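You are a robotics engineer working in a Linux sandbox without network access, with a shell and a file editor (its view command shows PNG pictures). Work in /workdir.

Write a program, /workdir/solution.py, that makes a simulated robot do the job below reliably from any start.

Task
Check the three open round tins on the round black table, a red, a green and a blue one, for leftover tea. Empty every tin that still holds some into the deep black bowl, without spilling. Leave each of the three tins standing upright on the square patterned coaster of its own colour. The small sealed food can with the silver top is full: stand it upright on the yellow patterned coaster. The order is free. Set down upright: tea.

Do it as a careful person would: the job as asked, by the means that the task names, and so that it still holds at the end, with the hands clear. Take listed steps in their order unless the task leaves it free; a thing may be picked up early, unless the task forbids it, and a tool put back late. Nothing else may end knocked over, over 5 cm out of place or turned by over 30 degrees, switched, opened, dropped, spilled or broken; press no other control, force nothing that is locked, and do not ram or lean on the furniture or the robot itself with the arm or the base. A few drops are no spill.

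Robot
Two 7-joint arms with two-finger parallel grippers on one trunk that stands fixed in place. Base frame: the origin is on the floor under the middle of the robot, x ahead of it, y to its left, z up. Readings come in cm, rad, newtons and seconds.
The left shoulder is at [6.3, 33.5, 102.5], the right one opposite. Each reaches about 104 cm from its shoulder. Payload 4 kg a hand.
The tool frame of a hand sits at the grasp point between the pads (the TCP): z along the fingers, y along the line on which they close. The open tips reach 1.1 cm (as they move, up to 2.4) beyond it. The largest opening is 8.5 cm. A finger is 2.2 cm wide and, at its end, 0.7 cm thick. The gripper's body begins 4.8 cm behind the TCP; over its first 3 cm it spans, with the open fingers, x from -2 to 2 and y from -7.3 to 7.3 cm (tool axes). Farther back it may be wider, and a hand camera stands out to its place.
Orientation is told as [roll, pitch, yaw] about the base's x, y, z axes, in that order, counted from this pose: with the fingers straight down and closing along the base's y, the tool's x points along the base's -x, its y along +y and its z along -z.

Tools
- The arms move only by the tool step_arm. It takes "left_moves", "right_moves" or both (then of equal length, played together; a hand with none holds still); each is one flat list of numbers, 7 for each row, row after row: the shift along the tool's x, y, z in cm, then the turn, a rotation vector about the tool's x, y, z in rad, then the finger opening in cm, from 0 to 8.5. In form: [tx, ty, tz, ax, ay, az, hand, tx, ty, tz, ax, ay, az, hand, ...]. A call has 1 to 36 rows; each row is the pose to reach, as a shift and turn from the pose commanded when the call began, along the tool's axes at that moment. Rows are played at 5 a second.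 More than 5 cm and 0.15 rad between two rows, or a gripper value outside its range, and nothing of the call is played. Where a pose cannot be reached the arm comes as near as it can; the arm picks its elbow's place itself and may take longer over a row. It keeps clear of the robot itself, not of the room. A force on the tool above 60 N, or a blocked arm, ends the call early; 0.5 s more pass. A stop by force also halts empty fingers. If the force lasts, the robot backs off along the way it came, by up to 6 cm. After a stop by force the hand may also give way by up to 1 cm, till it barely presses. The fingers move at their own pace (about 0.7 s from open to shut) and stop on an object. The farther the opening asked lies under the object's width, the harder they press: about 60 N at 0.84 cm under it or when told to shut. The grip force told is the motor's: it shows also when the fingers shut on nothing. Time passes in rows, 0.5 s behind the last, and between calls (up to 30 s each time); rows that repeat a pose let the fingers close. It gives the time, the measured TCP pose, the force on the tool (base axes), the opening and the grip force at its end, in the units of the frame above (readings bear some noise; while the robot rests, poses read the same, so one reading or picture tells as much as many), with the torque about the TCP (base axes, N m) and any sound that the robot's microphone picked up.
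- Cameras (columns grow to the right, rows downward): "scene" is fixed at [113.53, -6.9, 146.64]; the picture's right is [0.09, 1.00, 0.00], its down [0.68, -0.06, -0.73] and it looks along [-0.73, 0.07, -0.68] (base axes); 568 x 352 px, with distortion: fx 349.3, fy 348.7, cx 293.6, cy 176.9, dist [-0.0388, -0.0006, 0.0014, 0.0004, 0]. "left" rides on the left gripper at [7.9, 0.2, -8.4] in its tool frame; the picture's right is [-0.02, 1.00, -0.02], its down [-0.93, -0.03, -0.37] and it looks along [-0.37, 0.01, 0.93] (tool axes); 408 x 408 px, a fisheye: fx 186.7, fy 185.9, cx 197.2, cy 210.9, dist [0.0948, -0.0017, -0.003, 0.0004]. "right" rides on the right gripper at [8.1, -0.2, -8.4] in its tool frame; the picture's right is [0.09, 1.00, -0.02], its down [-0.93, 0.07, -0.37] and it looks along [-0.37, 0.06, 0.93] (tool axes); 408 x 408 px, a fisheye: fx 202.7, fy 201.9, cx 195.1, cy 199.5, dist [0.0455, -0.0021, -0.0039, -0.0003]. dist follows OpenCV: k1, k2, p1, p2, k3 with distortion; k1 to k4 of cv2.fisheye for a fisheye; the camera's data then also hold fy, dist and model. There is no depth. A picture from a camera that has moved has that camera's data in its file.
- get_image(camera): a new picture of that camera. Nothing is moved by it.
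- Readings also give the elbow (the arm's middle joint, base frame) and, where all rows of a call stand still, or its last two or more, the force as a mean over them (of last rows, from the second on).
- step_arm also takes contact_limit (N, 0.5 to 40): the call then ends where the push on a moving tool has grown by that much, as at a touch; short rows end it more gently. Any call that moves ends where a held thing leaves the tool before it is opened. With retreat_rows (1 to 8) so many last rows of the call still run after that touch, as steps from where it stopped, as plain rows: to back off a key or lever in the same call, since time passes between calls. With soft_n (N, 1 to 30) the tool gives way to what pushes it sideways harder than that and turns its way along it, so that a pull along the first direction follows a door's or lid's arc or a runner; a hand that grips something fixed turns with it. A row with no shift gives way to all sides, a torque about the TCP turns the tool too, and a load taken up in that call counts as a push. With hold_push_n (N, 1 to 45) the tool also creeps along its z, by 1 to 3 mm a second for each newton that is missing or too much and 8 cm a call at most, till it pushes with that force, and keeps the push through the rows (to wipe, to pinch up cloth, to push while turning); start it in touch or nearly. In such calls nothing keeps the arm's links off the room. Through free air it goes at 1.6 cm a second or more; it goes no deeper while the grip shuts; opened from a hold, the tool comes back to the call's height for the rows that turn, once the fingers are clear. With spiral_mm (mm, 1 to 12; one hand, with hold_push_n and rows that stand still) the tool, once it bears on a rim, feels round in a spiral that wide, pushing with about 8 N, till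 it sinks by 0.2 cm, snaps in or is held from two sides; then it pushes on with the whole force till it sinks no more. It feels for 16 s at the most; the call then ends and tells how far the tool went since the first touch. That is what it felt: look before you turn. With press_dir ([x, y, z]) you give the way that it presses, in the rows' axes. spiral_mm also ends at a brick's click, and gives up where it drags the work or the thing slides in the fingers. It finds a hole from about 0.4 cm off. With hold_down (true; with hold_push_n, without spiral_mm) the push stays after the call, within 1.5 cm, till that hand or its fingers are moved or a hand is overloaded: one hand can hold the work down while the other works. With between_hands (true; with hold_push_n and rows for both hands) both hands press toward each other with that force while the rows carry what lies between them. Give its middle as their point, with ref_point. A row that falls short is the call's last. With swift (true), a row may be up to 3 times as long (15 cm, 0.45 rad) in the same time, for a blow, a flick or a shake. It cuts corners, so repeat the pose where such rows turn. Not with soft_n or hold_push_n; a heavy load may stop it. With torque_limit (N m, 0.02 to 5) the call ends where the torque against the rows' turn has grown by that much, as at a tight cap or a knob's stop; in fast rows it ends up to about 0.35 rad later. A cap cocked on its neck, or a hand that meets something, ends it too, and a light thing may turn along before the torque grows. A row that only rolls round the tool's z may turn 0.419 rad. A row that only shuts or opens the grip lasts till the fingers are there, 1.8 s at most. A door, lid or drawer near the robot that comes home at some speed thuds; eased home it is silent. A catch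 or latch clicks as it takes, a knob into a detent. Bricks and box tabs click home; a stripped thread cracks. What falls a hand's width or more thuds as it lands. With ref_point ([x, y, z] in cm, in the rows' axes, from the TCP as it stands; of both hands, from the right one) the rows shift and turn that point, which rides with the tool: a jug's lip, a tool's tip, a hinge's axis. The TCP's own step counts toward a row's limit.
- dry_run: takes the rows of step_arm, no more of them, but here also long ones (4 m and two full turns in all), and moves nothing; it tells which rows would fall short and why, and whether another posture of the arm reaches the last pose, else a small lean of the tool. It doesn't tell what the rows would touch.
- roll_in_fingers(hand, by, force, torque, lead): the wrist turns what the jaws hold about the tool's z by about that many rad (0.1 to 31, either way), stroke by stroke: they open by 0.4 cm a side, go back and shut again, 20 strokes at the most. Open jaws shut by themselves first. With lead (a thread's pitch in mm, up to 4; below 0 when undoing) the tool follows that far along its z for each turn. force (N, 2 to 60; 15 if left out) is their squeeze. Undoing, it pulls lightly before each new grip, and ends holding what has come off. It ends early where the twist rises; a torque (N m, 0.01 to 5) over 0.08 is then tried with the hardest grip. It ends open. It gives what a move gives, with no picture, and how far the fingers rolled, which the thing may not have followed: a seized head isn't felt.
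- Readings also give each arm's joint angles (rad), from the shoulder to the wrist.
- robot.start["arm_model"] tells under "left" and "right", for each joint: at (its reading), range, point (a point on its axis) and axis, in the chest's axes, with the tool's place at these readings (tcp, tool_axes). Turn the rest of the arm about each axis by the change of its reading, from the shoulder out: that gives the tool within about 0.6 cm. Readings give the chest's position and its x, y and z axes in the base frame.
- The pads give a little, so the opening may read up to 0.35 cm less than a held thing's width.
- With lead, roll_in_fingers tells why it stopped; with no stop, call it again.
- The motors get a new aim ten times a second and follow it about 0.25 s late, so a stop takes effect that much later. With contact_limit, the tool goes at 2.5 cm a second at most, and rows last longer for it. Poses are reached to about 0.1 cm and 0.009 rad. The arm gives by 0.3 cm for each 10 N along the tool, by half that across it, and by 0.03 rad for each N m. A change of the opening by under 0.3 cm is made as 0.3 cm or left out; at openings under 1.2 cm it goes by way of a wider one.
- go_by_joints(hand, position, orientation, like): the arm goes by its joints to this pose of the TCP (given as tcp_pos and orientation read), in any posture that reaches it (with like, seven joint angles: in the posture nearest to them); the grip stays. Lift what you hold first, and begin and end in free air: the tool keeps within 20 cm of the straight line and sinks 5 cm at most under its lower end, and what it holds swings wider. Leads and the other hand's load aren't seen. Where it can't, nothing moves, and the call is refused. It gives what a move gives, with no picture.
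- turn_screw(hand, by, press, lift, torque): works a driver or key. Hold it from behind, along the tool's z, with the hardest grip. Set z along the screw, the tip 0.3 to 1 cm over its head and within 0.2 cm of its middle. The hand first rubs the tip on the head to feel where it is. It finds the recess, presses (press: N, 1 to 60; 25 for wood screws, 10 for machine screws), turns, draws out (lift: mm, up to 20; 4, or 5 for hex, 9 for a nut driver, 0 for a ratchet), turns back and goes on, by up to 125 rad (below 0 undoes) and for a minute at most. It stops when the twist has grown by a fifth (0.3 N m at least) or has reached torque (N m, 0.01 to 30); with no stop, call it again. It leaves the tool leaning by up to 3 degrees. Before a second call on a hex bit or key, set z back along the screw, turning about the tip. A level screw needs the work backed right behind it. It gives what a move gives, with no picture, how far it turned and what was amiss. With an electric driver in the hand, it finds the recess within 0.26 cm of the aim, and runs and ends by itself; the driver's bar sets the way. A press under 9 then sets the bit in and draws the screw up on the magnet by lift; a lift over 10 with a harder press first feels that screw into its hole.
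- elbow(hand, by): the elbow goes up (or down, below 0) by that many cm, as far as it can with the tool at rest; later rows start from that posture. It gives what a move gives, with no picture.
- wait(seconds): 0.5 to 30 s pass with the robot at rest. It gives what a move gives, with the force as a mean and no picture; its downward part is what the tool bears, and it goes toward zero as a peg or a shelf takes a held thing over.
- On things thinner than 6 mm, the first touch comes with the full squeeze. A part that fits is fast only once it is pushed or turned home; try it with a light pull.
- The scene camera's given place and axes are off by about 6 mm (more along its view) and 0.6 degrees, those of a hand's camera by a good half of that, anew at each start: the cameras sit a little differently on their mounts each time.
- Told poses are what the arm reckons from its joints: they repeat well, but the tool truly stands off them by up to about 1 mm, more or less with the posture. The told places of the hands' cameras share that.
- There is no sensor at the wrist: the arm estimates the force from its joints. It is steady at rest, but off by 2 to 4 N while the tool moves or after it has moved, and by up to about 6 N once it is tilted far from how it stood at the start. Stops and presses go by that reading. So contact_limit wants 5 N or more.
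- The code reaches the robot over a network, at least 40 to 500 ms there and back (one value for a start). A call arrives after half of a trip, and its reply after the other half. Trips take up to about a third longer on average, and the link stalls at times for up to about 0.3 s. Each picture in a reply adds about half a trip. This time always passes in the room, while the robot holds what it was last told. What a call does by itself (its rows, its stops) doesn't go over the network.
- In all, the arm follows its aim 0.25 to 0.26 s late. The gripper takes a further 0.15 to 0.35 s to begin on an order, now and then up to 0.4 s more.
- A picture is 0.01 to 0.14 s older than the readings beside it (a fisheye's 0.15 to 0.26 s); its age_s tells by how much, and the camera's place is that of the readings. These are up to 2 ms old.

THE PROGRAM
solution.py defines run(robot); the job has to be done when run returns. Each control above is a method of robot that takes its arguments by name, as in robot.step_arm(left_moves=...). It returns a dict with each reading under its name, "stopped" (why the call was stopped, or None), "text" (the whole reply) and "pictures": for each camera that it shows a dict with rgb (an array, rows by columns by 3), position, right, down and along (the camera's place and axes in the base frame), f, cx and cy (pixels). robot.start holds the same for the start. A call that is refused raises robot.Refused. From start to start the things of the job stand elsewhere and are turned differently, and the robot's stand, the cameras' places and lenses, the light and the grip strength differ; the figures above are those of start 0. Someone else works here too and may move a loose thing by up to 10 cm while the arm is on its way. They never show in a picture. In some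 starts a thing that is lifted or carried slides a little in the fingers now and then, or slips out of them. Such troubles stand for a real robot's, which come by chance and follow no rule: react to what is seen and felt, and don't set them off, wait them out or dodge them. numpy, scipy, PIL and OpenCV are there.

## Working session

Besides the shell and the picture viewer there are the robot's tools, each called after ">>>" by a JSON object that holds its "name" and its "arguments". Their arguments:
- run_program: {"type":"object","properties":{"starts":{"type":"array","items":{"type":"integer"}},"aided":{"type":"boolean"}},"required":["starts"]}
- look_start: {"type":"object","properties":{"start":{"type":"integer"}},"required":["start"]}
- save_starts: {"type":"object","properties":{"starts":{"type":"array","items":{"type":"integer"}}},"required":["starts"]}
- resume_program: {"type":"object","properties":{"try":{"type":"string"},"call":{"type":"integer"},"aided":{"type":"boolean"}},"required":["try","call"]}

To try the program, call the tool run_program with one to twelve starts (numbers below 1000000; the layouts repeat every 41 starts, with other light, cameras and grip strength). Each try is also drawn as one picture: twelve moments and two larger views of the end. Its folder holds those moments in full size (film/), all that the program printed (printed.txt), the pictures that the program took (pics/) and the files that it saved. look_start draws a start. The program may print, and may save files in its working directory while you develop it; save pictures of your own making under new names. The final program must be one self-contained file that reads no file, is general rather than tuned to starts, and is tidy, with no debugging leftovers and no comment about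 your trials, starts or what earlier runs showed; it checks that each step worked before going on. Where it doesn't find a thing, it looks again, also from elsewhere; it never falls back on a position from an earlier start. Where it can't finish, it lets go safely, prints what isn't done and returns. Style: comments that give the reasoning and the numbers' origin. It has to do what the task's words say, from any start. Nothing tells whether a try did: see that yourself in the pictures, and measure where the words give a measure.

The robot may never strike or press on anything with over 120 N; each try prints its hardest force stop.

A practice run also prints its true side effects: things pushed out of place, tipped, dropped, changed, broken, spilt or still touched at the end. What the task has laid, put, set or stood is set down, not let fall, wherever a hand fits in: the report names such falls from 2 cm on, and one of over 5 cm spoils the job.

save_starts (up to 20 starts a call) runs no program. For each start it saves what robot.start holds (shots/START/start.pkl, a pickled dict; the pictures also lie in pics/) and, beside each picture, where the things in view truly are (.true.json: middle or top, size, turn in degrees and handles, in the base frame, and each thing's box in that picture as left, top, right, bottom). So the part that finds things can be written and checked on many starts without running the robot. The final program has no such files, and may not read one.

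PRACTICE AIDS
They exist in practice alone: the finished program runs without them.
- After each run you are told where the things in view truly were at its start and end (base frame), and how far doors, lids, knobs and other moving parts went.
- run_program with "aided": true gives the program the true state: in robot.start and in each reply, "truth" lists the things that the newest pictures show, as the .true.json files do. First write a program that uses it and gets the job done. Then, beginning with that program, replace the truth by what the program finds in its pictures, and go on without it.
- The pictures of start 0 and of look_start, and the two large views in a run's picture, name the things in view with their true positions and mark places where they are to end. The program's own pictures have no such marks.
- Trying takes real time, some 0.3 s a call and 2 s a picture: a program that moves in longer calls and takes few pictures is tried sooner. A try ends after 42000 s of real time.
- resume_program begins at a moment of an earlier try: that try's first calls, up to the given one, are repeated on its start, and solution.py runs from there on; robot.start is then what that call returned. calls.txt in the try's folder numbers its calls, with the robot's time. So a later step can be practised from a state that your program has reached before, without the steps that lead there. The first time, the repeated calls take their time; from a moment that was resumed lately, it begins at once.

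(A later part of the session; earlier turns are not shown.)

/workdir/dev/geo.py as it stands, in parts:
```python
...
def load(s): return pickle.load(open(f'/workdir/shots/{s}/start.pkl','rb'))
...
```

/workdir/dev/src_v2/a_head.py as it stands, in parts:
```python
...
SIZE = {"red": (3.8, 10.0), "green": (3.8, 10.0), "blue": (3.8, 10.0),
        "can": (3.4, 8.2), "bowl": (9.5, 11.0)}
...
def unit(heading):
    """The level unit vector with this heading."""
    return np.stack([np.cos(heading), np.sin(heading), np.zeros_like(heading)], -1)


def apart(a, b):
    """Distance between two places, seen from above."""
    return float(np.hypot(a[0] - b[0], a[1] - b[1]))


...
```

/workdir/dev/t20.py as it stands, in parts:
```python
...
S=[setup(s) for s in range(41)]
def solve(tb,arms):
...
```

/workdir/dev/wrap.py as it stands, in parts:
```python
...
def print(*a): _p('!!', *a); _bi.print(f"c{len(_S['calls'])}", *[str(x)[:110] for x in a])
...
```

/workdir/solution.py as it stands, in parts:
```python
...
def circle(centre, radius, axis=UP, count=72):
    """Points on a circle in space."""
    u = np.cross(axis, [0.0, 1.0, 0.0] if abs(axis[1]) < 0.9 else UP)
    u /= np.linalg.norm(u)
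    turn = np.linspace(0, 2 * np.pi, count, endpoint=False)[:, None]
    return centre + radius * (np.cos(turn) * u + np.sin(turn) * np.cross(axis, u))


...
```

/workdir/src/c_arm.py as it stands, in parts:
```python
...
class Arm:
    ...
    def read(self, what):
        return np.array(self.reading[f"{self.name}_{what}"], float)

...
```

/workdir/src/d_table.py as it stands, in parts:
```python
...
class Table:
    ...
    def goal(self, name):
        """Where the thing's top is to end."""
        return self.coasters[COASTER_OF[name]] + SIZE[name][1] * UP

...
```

View /workdir/view/m1.png

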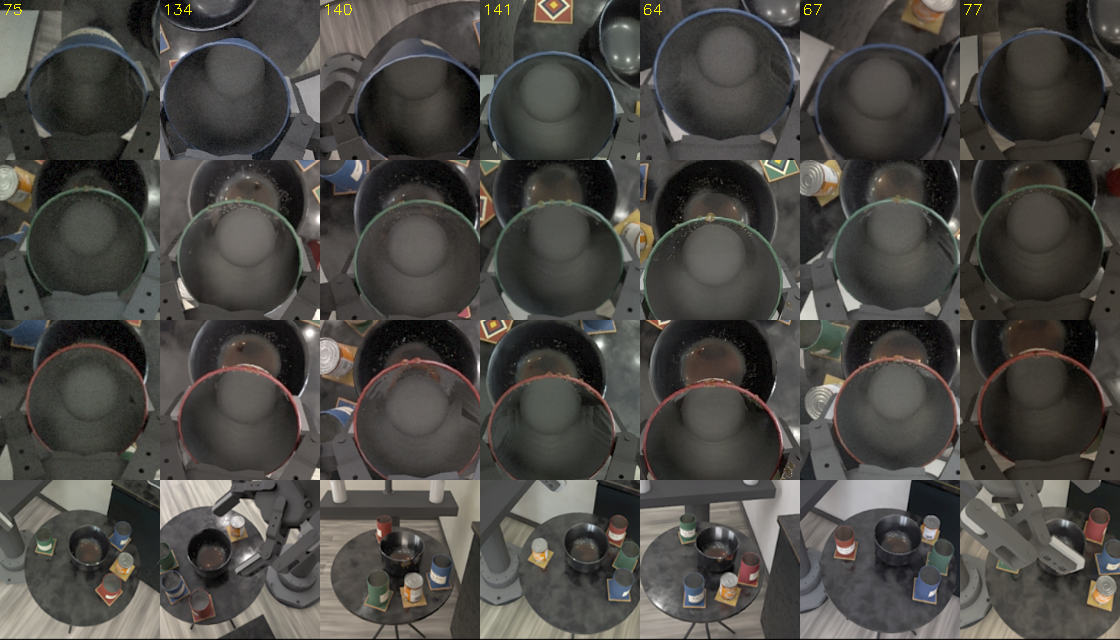

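View /workdir/view/m2.png

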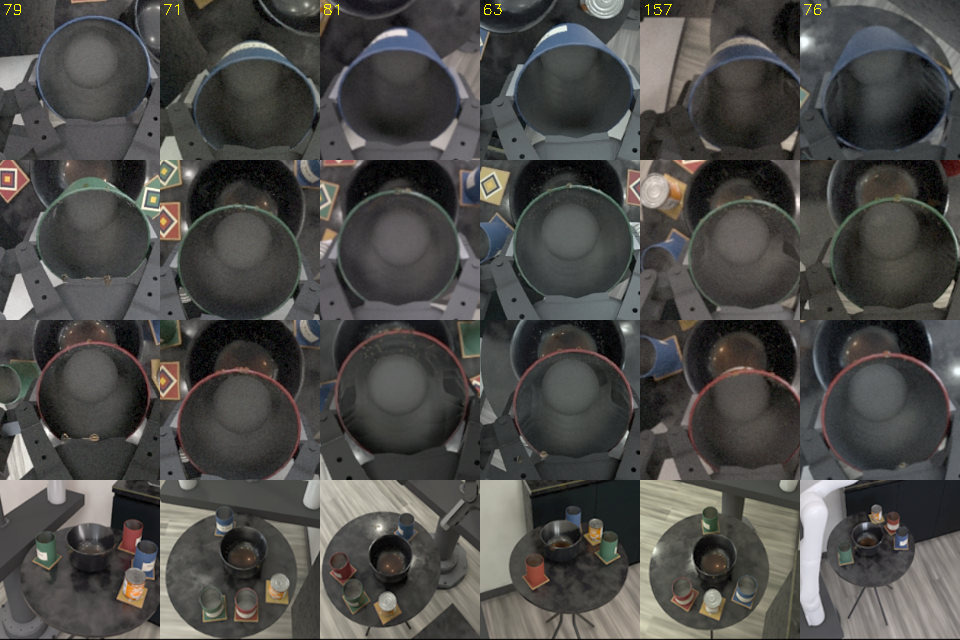

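View /workdir/runs/029_start76/film.png

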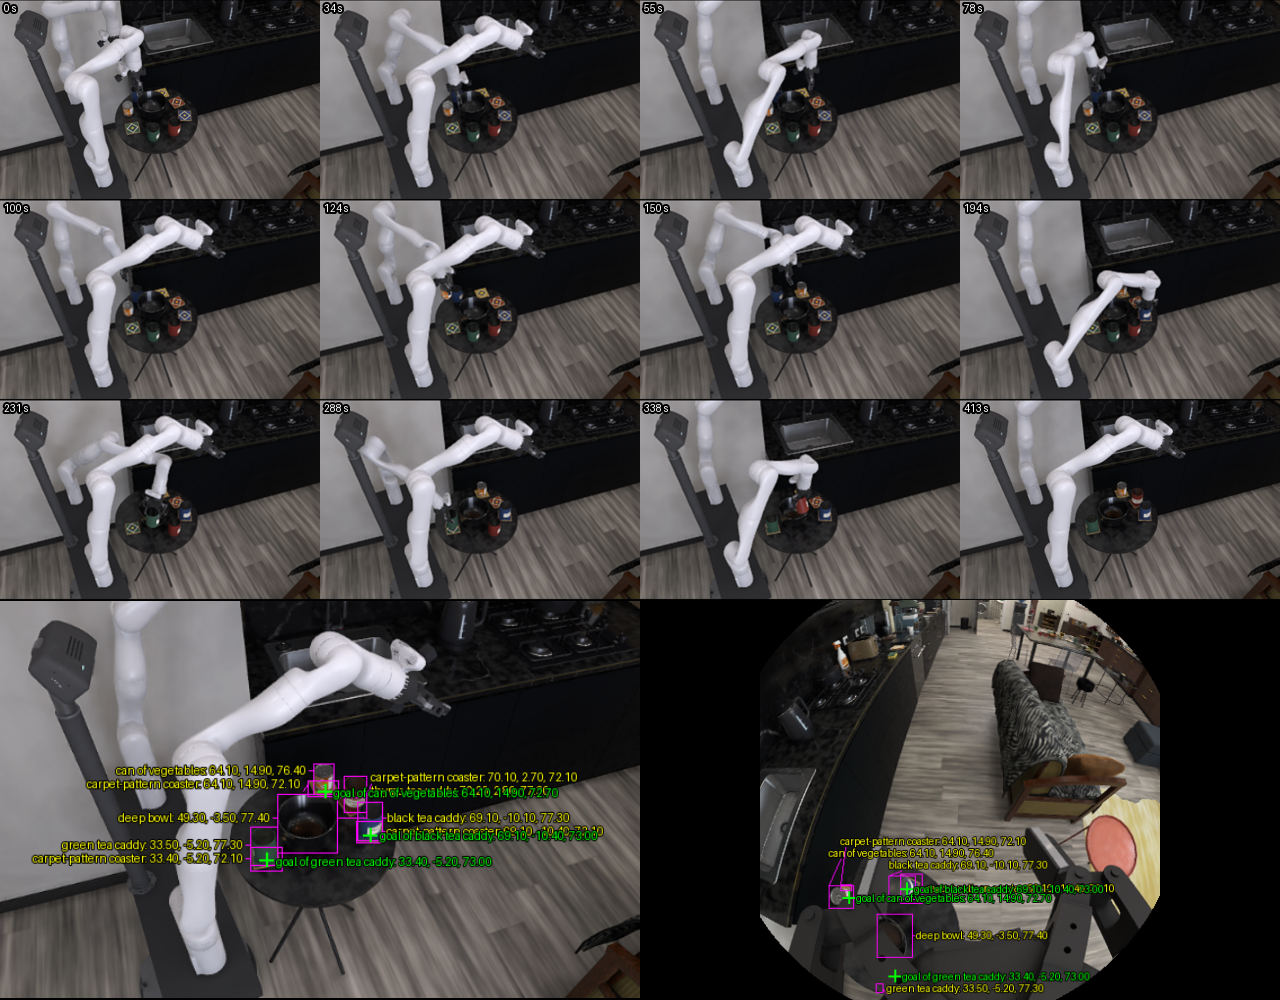

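```bash
cd /workdir; python3 - <<'E'
import cv2,numpy as np,json,glob
d='runs/029_start76/pics/'
ims=[]
for f in ('043_right','047_right','052_left','056_left','060_left','064_left'):
    j=json.load(open(d+f+'.json'));im=(255*(cv2.imread(d+f+'.png')/255)**.6).astype(np.uint8)
    if not ims: print(j.keys())
    R=np.array([j['right'],j['down'],j['along']]);K=np.array([[j.get('f',j.get('fx')),0,j['cx']],[0,j['fy'],j['cy']],[0,0,1.]])
    t=np.linspace(0,6.28,36)
    for c,col in (((50.6,2.2),(0,255,0)),((49.3,-3.5),(255,0,255))):
        P=(np.c_[c[0]+9.5*np.cos(t),c[1]+9.5*np.sin(t),0*t+82.9]-j['position'])@R.T
        for u in cv2.fisheye.projectPoints(P[None],np.zeros(3),np.zeros(3),K,np.array(j['dist'][:4]))[0][0]: cv2.circle(im,tuple(int(v) for v in u),1,col,-1)
    cv2.putText(im,f+' cam z %.0f'%j['position'][2],(4,16),0,.55,(0,255,255),1);ims.append(im)
P=sorted(glob.glob('runs/029_start140/pics/*.png'))[-4:];print(P)
ims+=[(255*(cv2.imread(p)/255)**.6).astype(np.uint8) for p in P[1:3]]
cv2.imwrite('view/m.png',np.vstack([np.hstack(ims[:4]),np.hstack(ims[4:])]))
E
grep -n -i "truth\|open(\|pickle\|debug\|start [0-9]\|trial\|earlier run" solution.py; wc -l solution.py; diff <(cat dev/src_v1/*.py) solution.py | grep '^>'
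```

```text
dict_keys(['position', 'right', 'down', 'along', 'f', 'cx', 'cy', 'fy', 'dist', 'model', 'age_s'])
['runs/029_start140/pics/239_left.png', 'runs/029_start140/pics/242_left.png', 'runs/029_start140/pics/245_left.png', 'runs/029_start140/pics/249_left.png']
1401 solution.py
>     def raised(self, poses, z):
>         """The poses at height z. Where the arm gets too short for that, the hand leans a little more."""
>         # Each degree brings the wrist 0.5 cm nearer, and 12 are too few to spill a held tin.
>         choices = poses[..., None, :] + np.outer(np.arange(13) * DEG, [0, 0, 0, 0, 1])
>         choices[..., 2] = z
>         elbow = self.posture(choices)[..., 3]
>         least = np.minimum(elbow, 0.5).argmax(-1)       # bent by 0.5 rad, the arm has 2 cm to spare
>         return np.take_along_axis(choices, least[..., None, None], -2)[..., 0, :]
> 
>     def high(self, arm, poses):
>         return arm.raised(poses, self.z + CARRY)
> SHALLOW_DEPTH = 1.6     # lifts the hand by 1 cm where room is short, with 3 cm of the pads still bearing
>     def planned(cls, name, lean, depth):
>         return cls(name, depth * np.array([np.sin(lean), 0, -np.cos(lean)]), lean, rim_radius(name))
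>     hold: Hold
>         return self.hold.pose_for(top, self.arm.bearing(top) + self.pick_turn)
>         start = table.high(self.arm, self.pick_pose(table))
>         tipping = tipping_poses(table, self.arm, self.hold, self.pick_turn, np.linspace(0, POUR_TILT, 36))
>         parts = [tipping_poses(table, self.arm, self.hold, self.put_turn, np.linspace(POUR_TILT, 0, 36))
>         put = self.put_pose(table, self.hold)
>         for pose in (self.peek_pose(table), table.high(self.arm, put), put):
> def sketch_plans(table, arm, name, pour, depth):
>         hold = Hold.planned(name, lean, depth)
>             ways = np.linspace(table.high(arm, picks)[:, None], table.high(arm, puts)[None], 9, axis=2)
>             yield cost, Plan(name, pour, arm, hold, TURNS[i], TURNS[j])
> def best_plan(table, arms, name, failed, depth):
>     """The best plan for a thing gripped this deep, preferably unlike the failed ones, or None.
>                        for cost, plan in sketch_plans(table, arm, name, table.tea[name], depth)),
>         grasp = (plan.arm.name, plan.hold.lean, plan.pick_turn)
> def choose_plan(table, arms, name, failed):
>     """A plan with the deepest grip that leaves the hand room."""
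>     for depth in (GRIP_DEPTH, SHALLOW_DEPTH):
>         plan = best_plan(table, arms, name, failed, depth)
>         if plan:
>             return plan
>     raise Trouble("there is no room or reach to move it")
> 
> 
>             self.arm.move(self.table.high(self.arm, self.arm.pose), 2.0 if self.hold else 3.0)
>             self.travel(plan.arm, table.high(plan.arm, pose))
>             self.arm.move(self.arm.raised(pose, table.z + HOVER), 3.0)
>         arm.move(arm.raised(pose, arm.pose[2]))
>         self.hold, self.taken_from = plan.hold, arm.pose
>             arm.move(self.table.high(arm, pose), 2.5)
```

View /workdir/view/m.png

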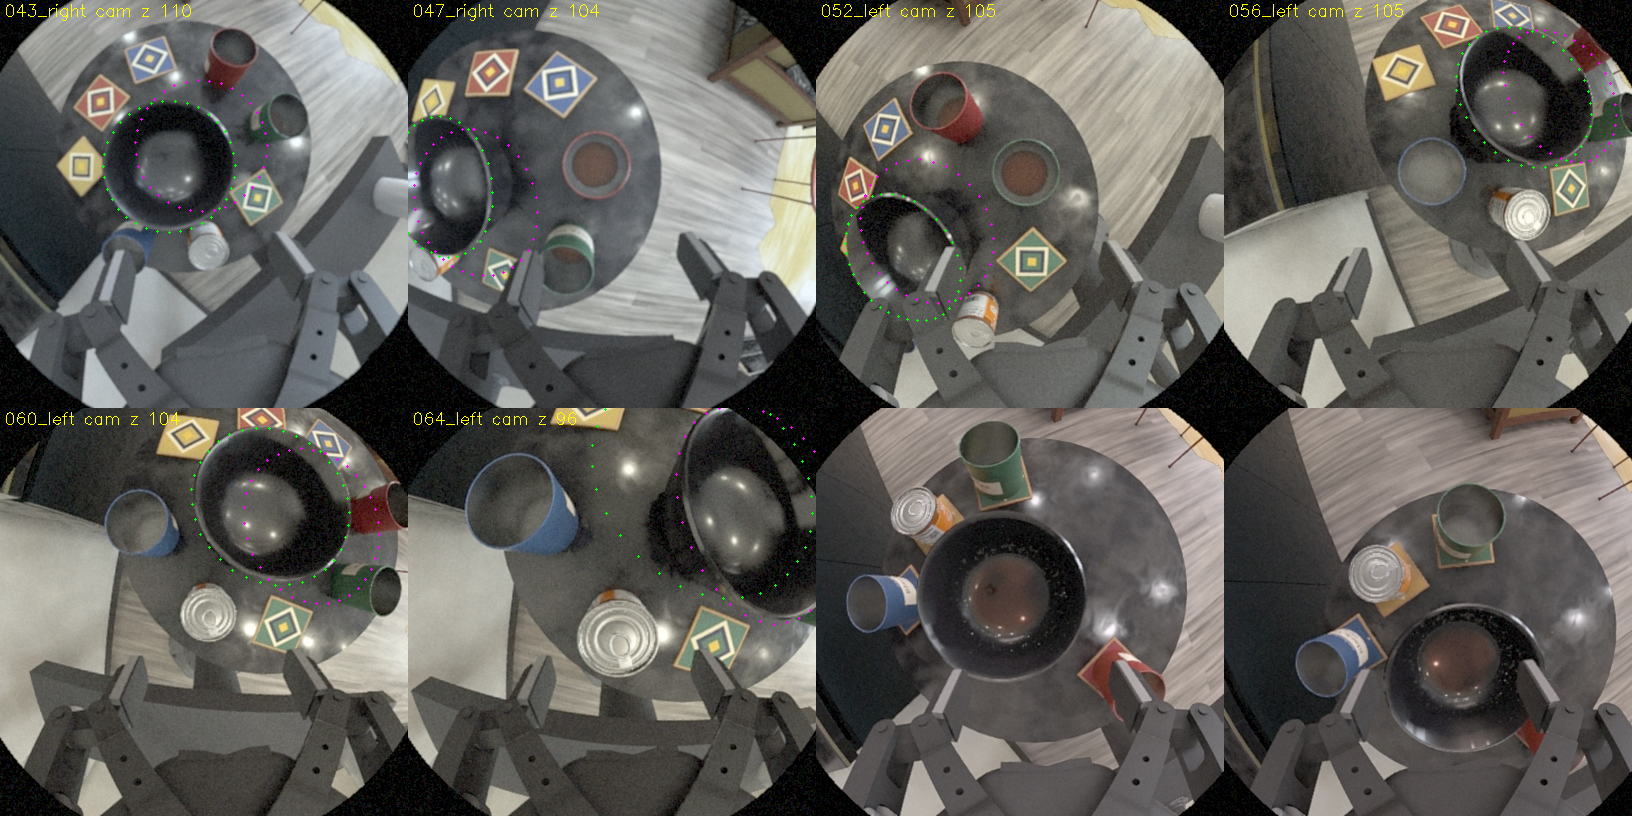

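```bash
cd /workdir; python3 - <<'E'
import cv2,numpy as np,glob
P=sorted(glob.glob('runs/029_start140/pics/*.png'))[-6:-3];print(P)
cv2.imwrite('view/m.png',np.hstack([(255*(cv2.imread(p)/255)**.6).astype(np.uint8) for p in P]))
E
cd dev; cat > t23.py <<'E'
# planner stress: bowl or coaster moved
import sys;M=int(sys.argv[1]);some=[int(a) for a in sys.argv[2:]];sys.argv=['','0']
exec(open('/workdir/dev/t21.py').read())
def make3(k):
    rng=np.random.default_rng(20000+k);tb,arms=S[k%41];tb=cp.deepcopy(tb)
    who=['bowl','bowl','yellow','bowl','bowl','blue','bowl','red'][(k//41)%8];D=tb.tops if who=='bowl' else tb.coasters;r=9.5 if who=='bowl' else 4.6;old=D[who]
    for _ in range(3000):
        p=old+rng.uniform(3,10)*unit(np.float64(rng.uniform(0,2*np.pi)))
        if apart(p,tb.middle)<28-r and all(apart(p,t)>r+SIZE[n][0]+1 for n,t in tb.tops.items() if t is not old) and all(apart(p,c)>r+5.2 for c in tb.coasters.values() if c is not old): D[who]=p;break
    for v in tb.tops.values(): v+=rng.normal(0,.15,3)
    return tb,arms,who,D[who]
def three(k):
    tb,arms,who,p=make3(k);T0=dict(tb.tops);todo,plans=solve(tb,arms)
    return k,todo,(k%41,who,p[:2],[(round(apart(T0[n],T0['bowl']),1),round(apart(tb.goal(n),T0['bowl']),1),tb.goal(n)[:2]) for n in todo]),[n for n,p in plans.items() if np.linalg.norm(p.hold.top)<2.5]
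if M:
  R=mp.Pool().map(three,some or range(M),1)
  for r in R:
    if r[1]: print(r[:3])
  print('fail',sum(bool(r[1]) for r in R),'of',len(R),'shallow',[(r[0],r[0]%41,r[3]) for r in R if r[3]])
E
time python3 t23.py 984
```

```text
['runs/029_start140/pics/222_left.png', 'runs/029_start140/pics/226_left.png', 'runs/029_start140/pics/239_left.png']
fail 0 of 984 shallow [(64, 23, ['can']), (77, 36, ['can']), (149, 26, ['green']), (280, 34, ['red']), (354, 26, ['green']), (392, 23, ['can']), (679, 23, ['can']), (682, 26, ['green']), (720, 23, ['can']), (731, 34, ['red']), (843, 23, ['can'])]
real	7m41.813s
user	15m2.634s
sys	0m0.554s
```

View /workdir/view/m.png

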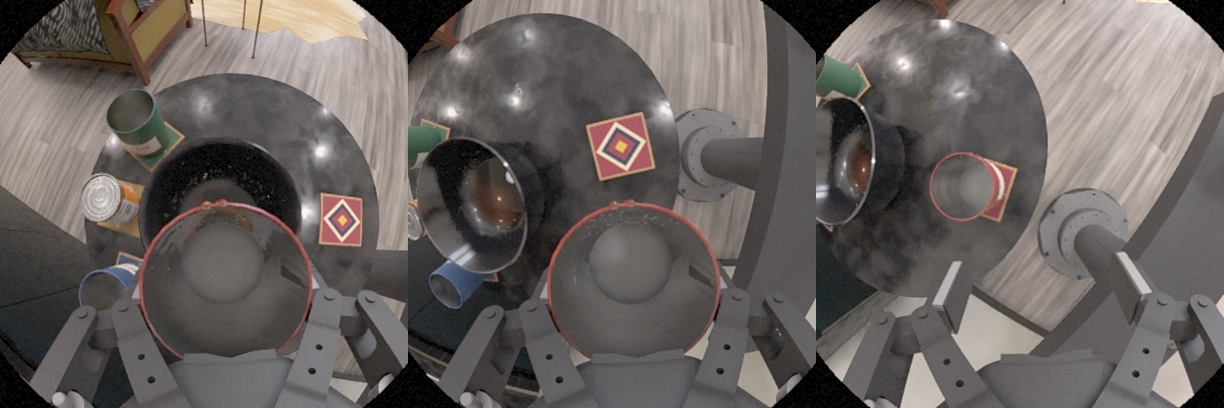

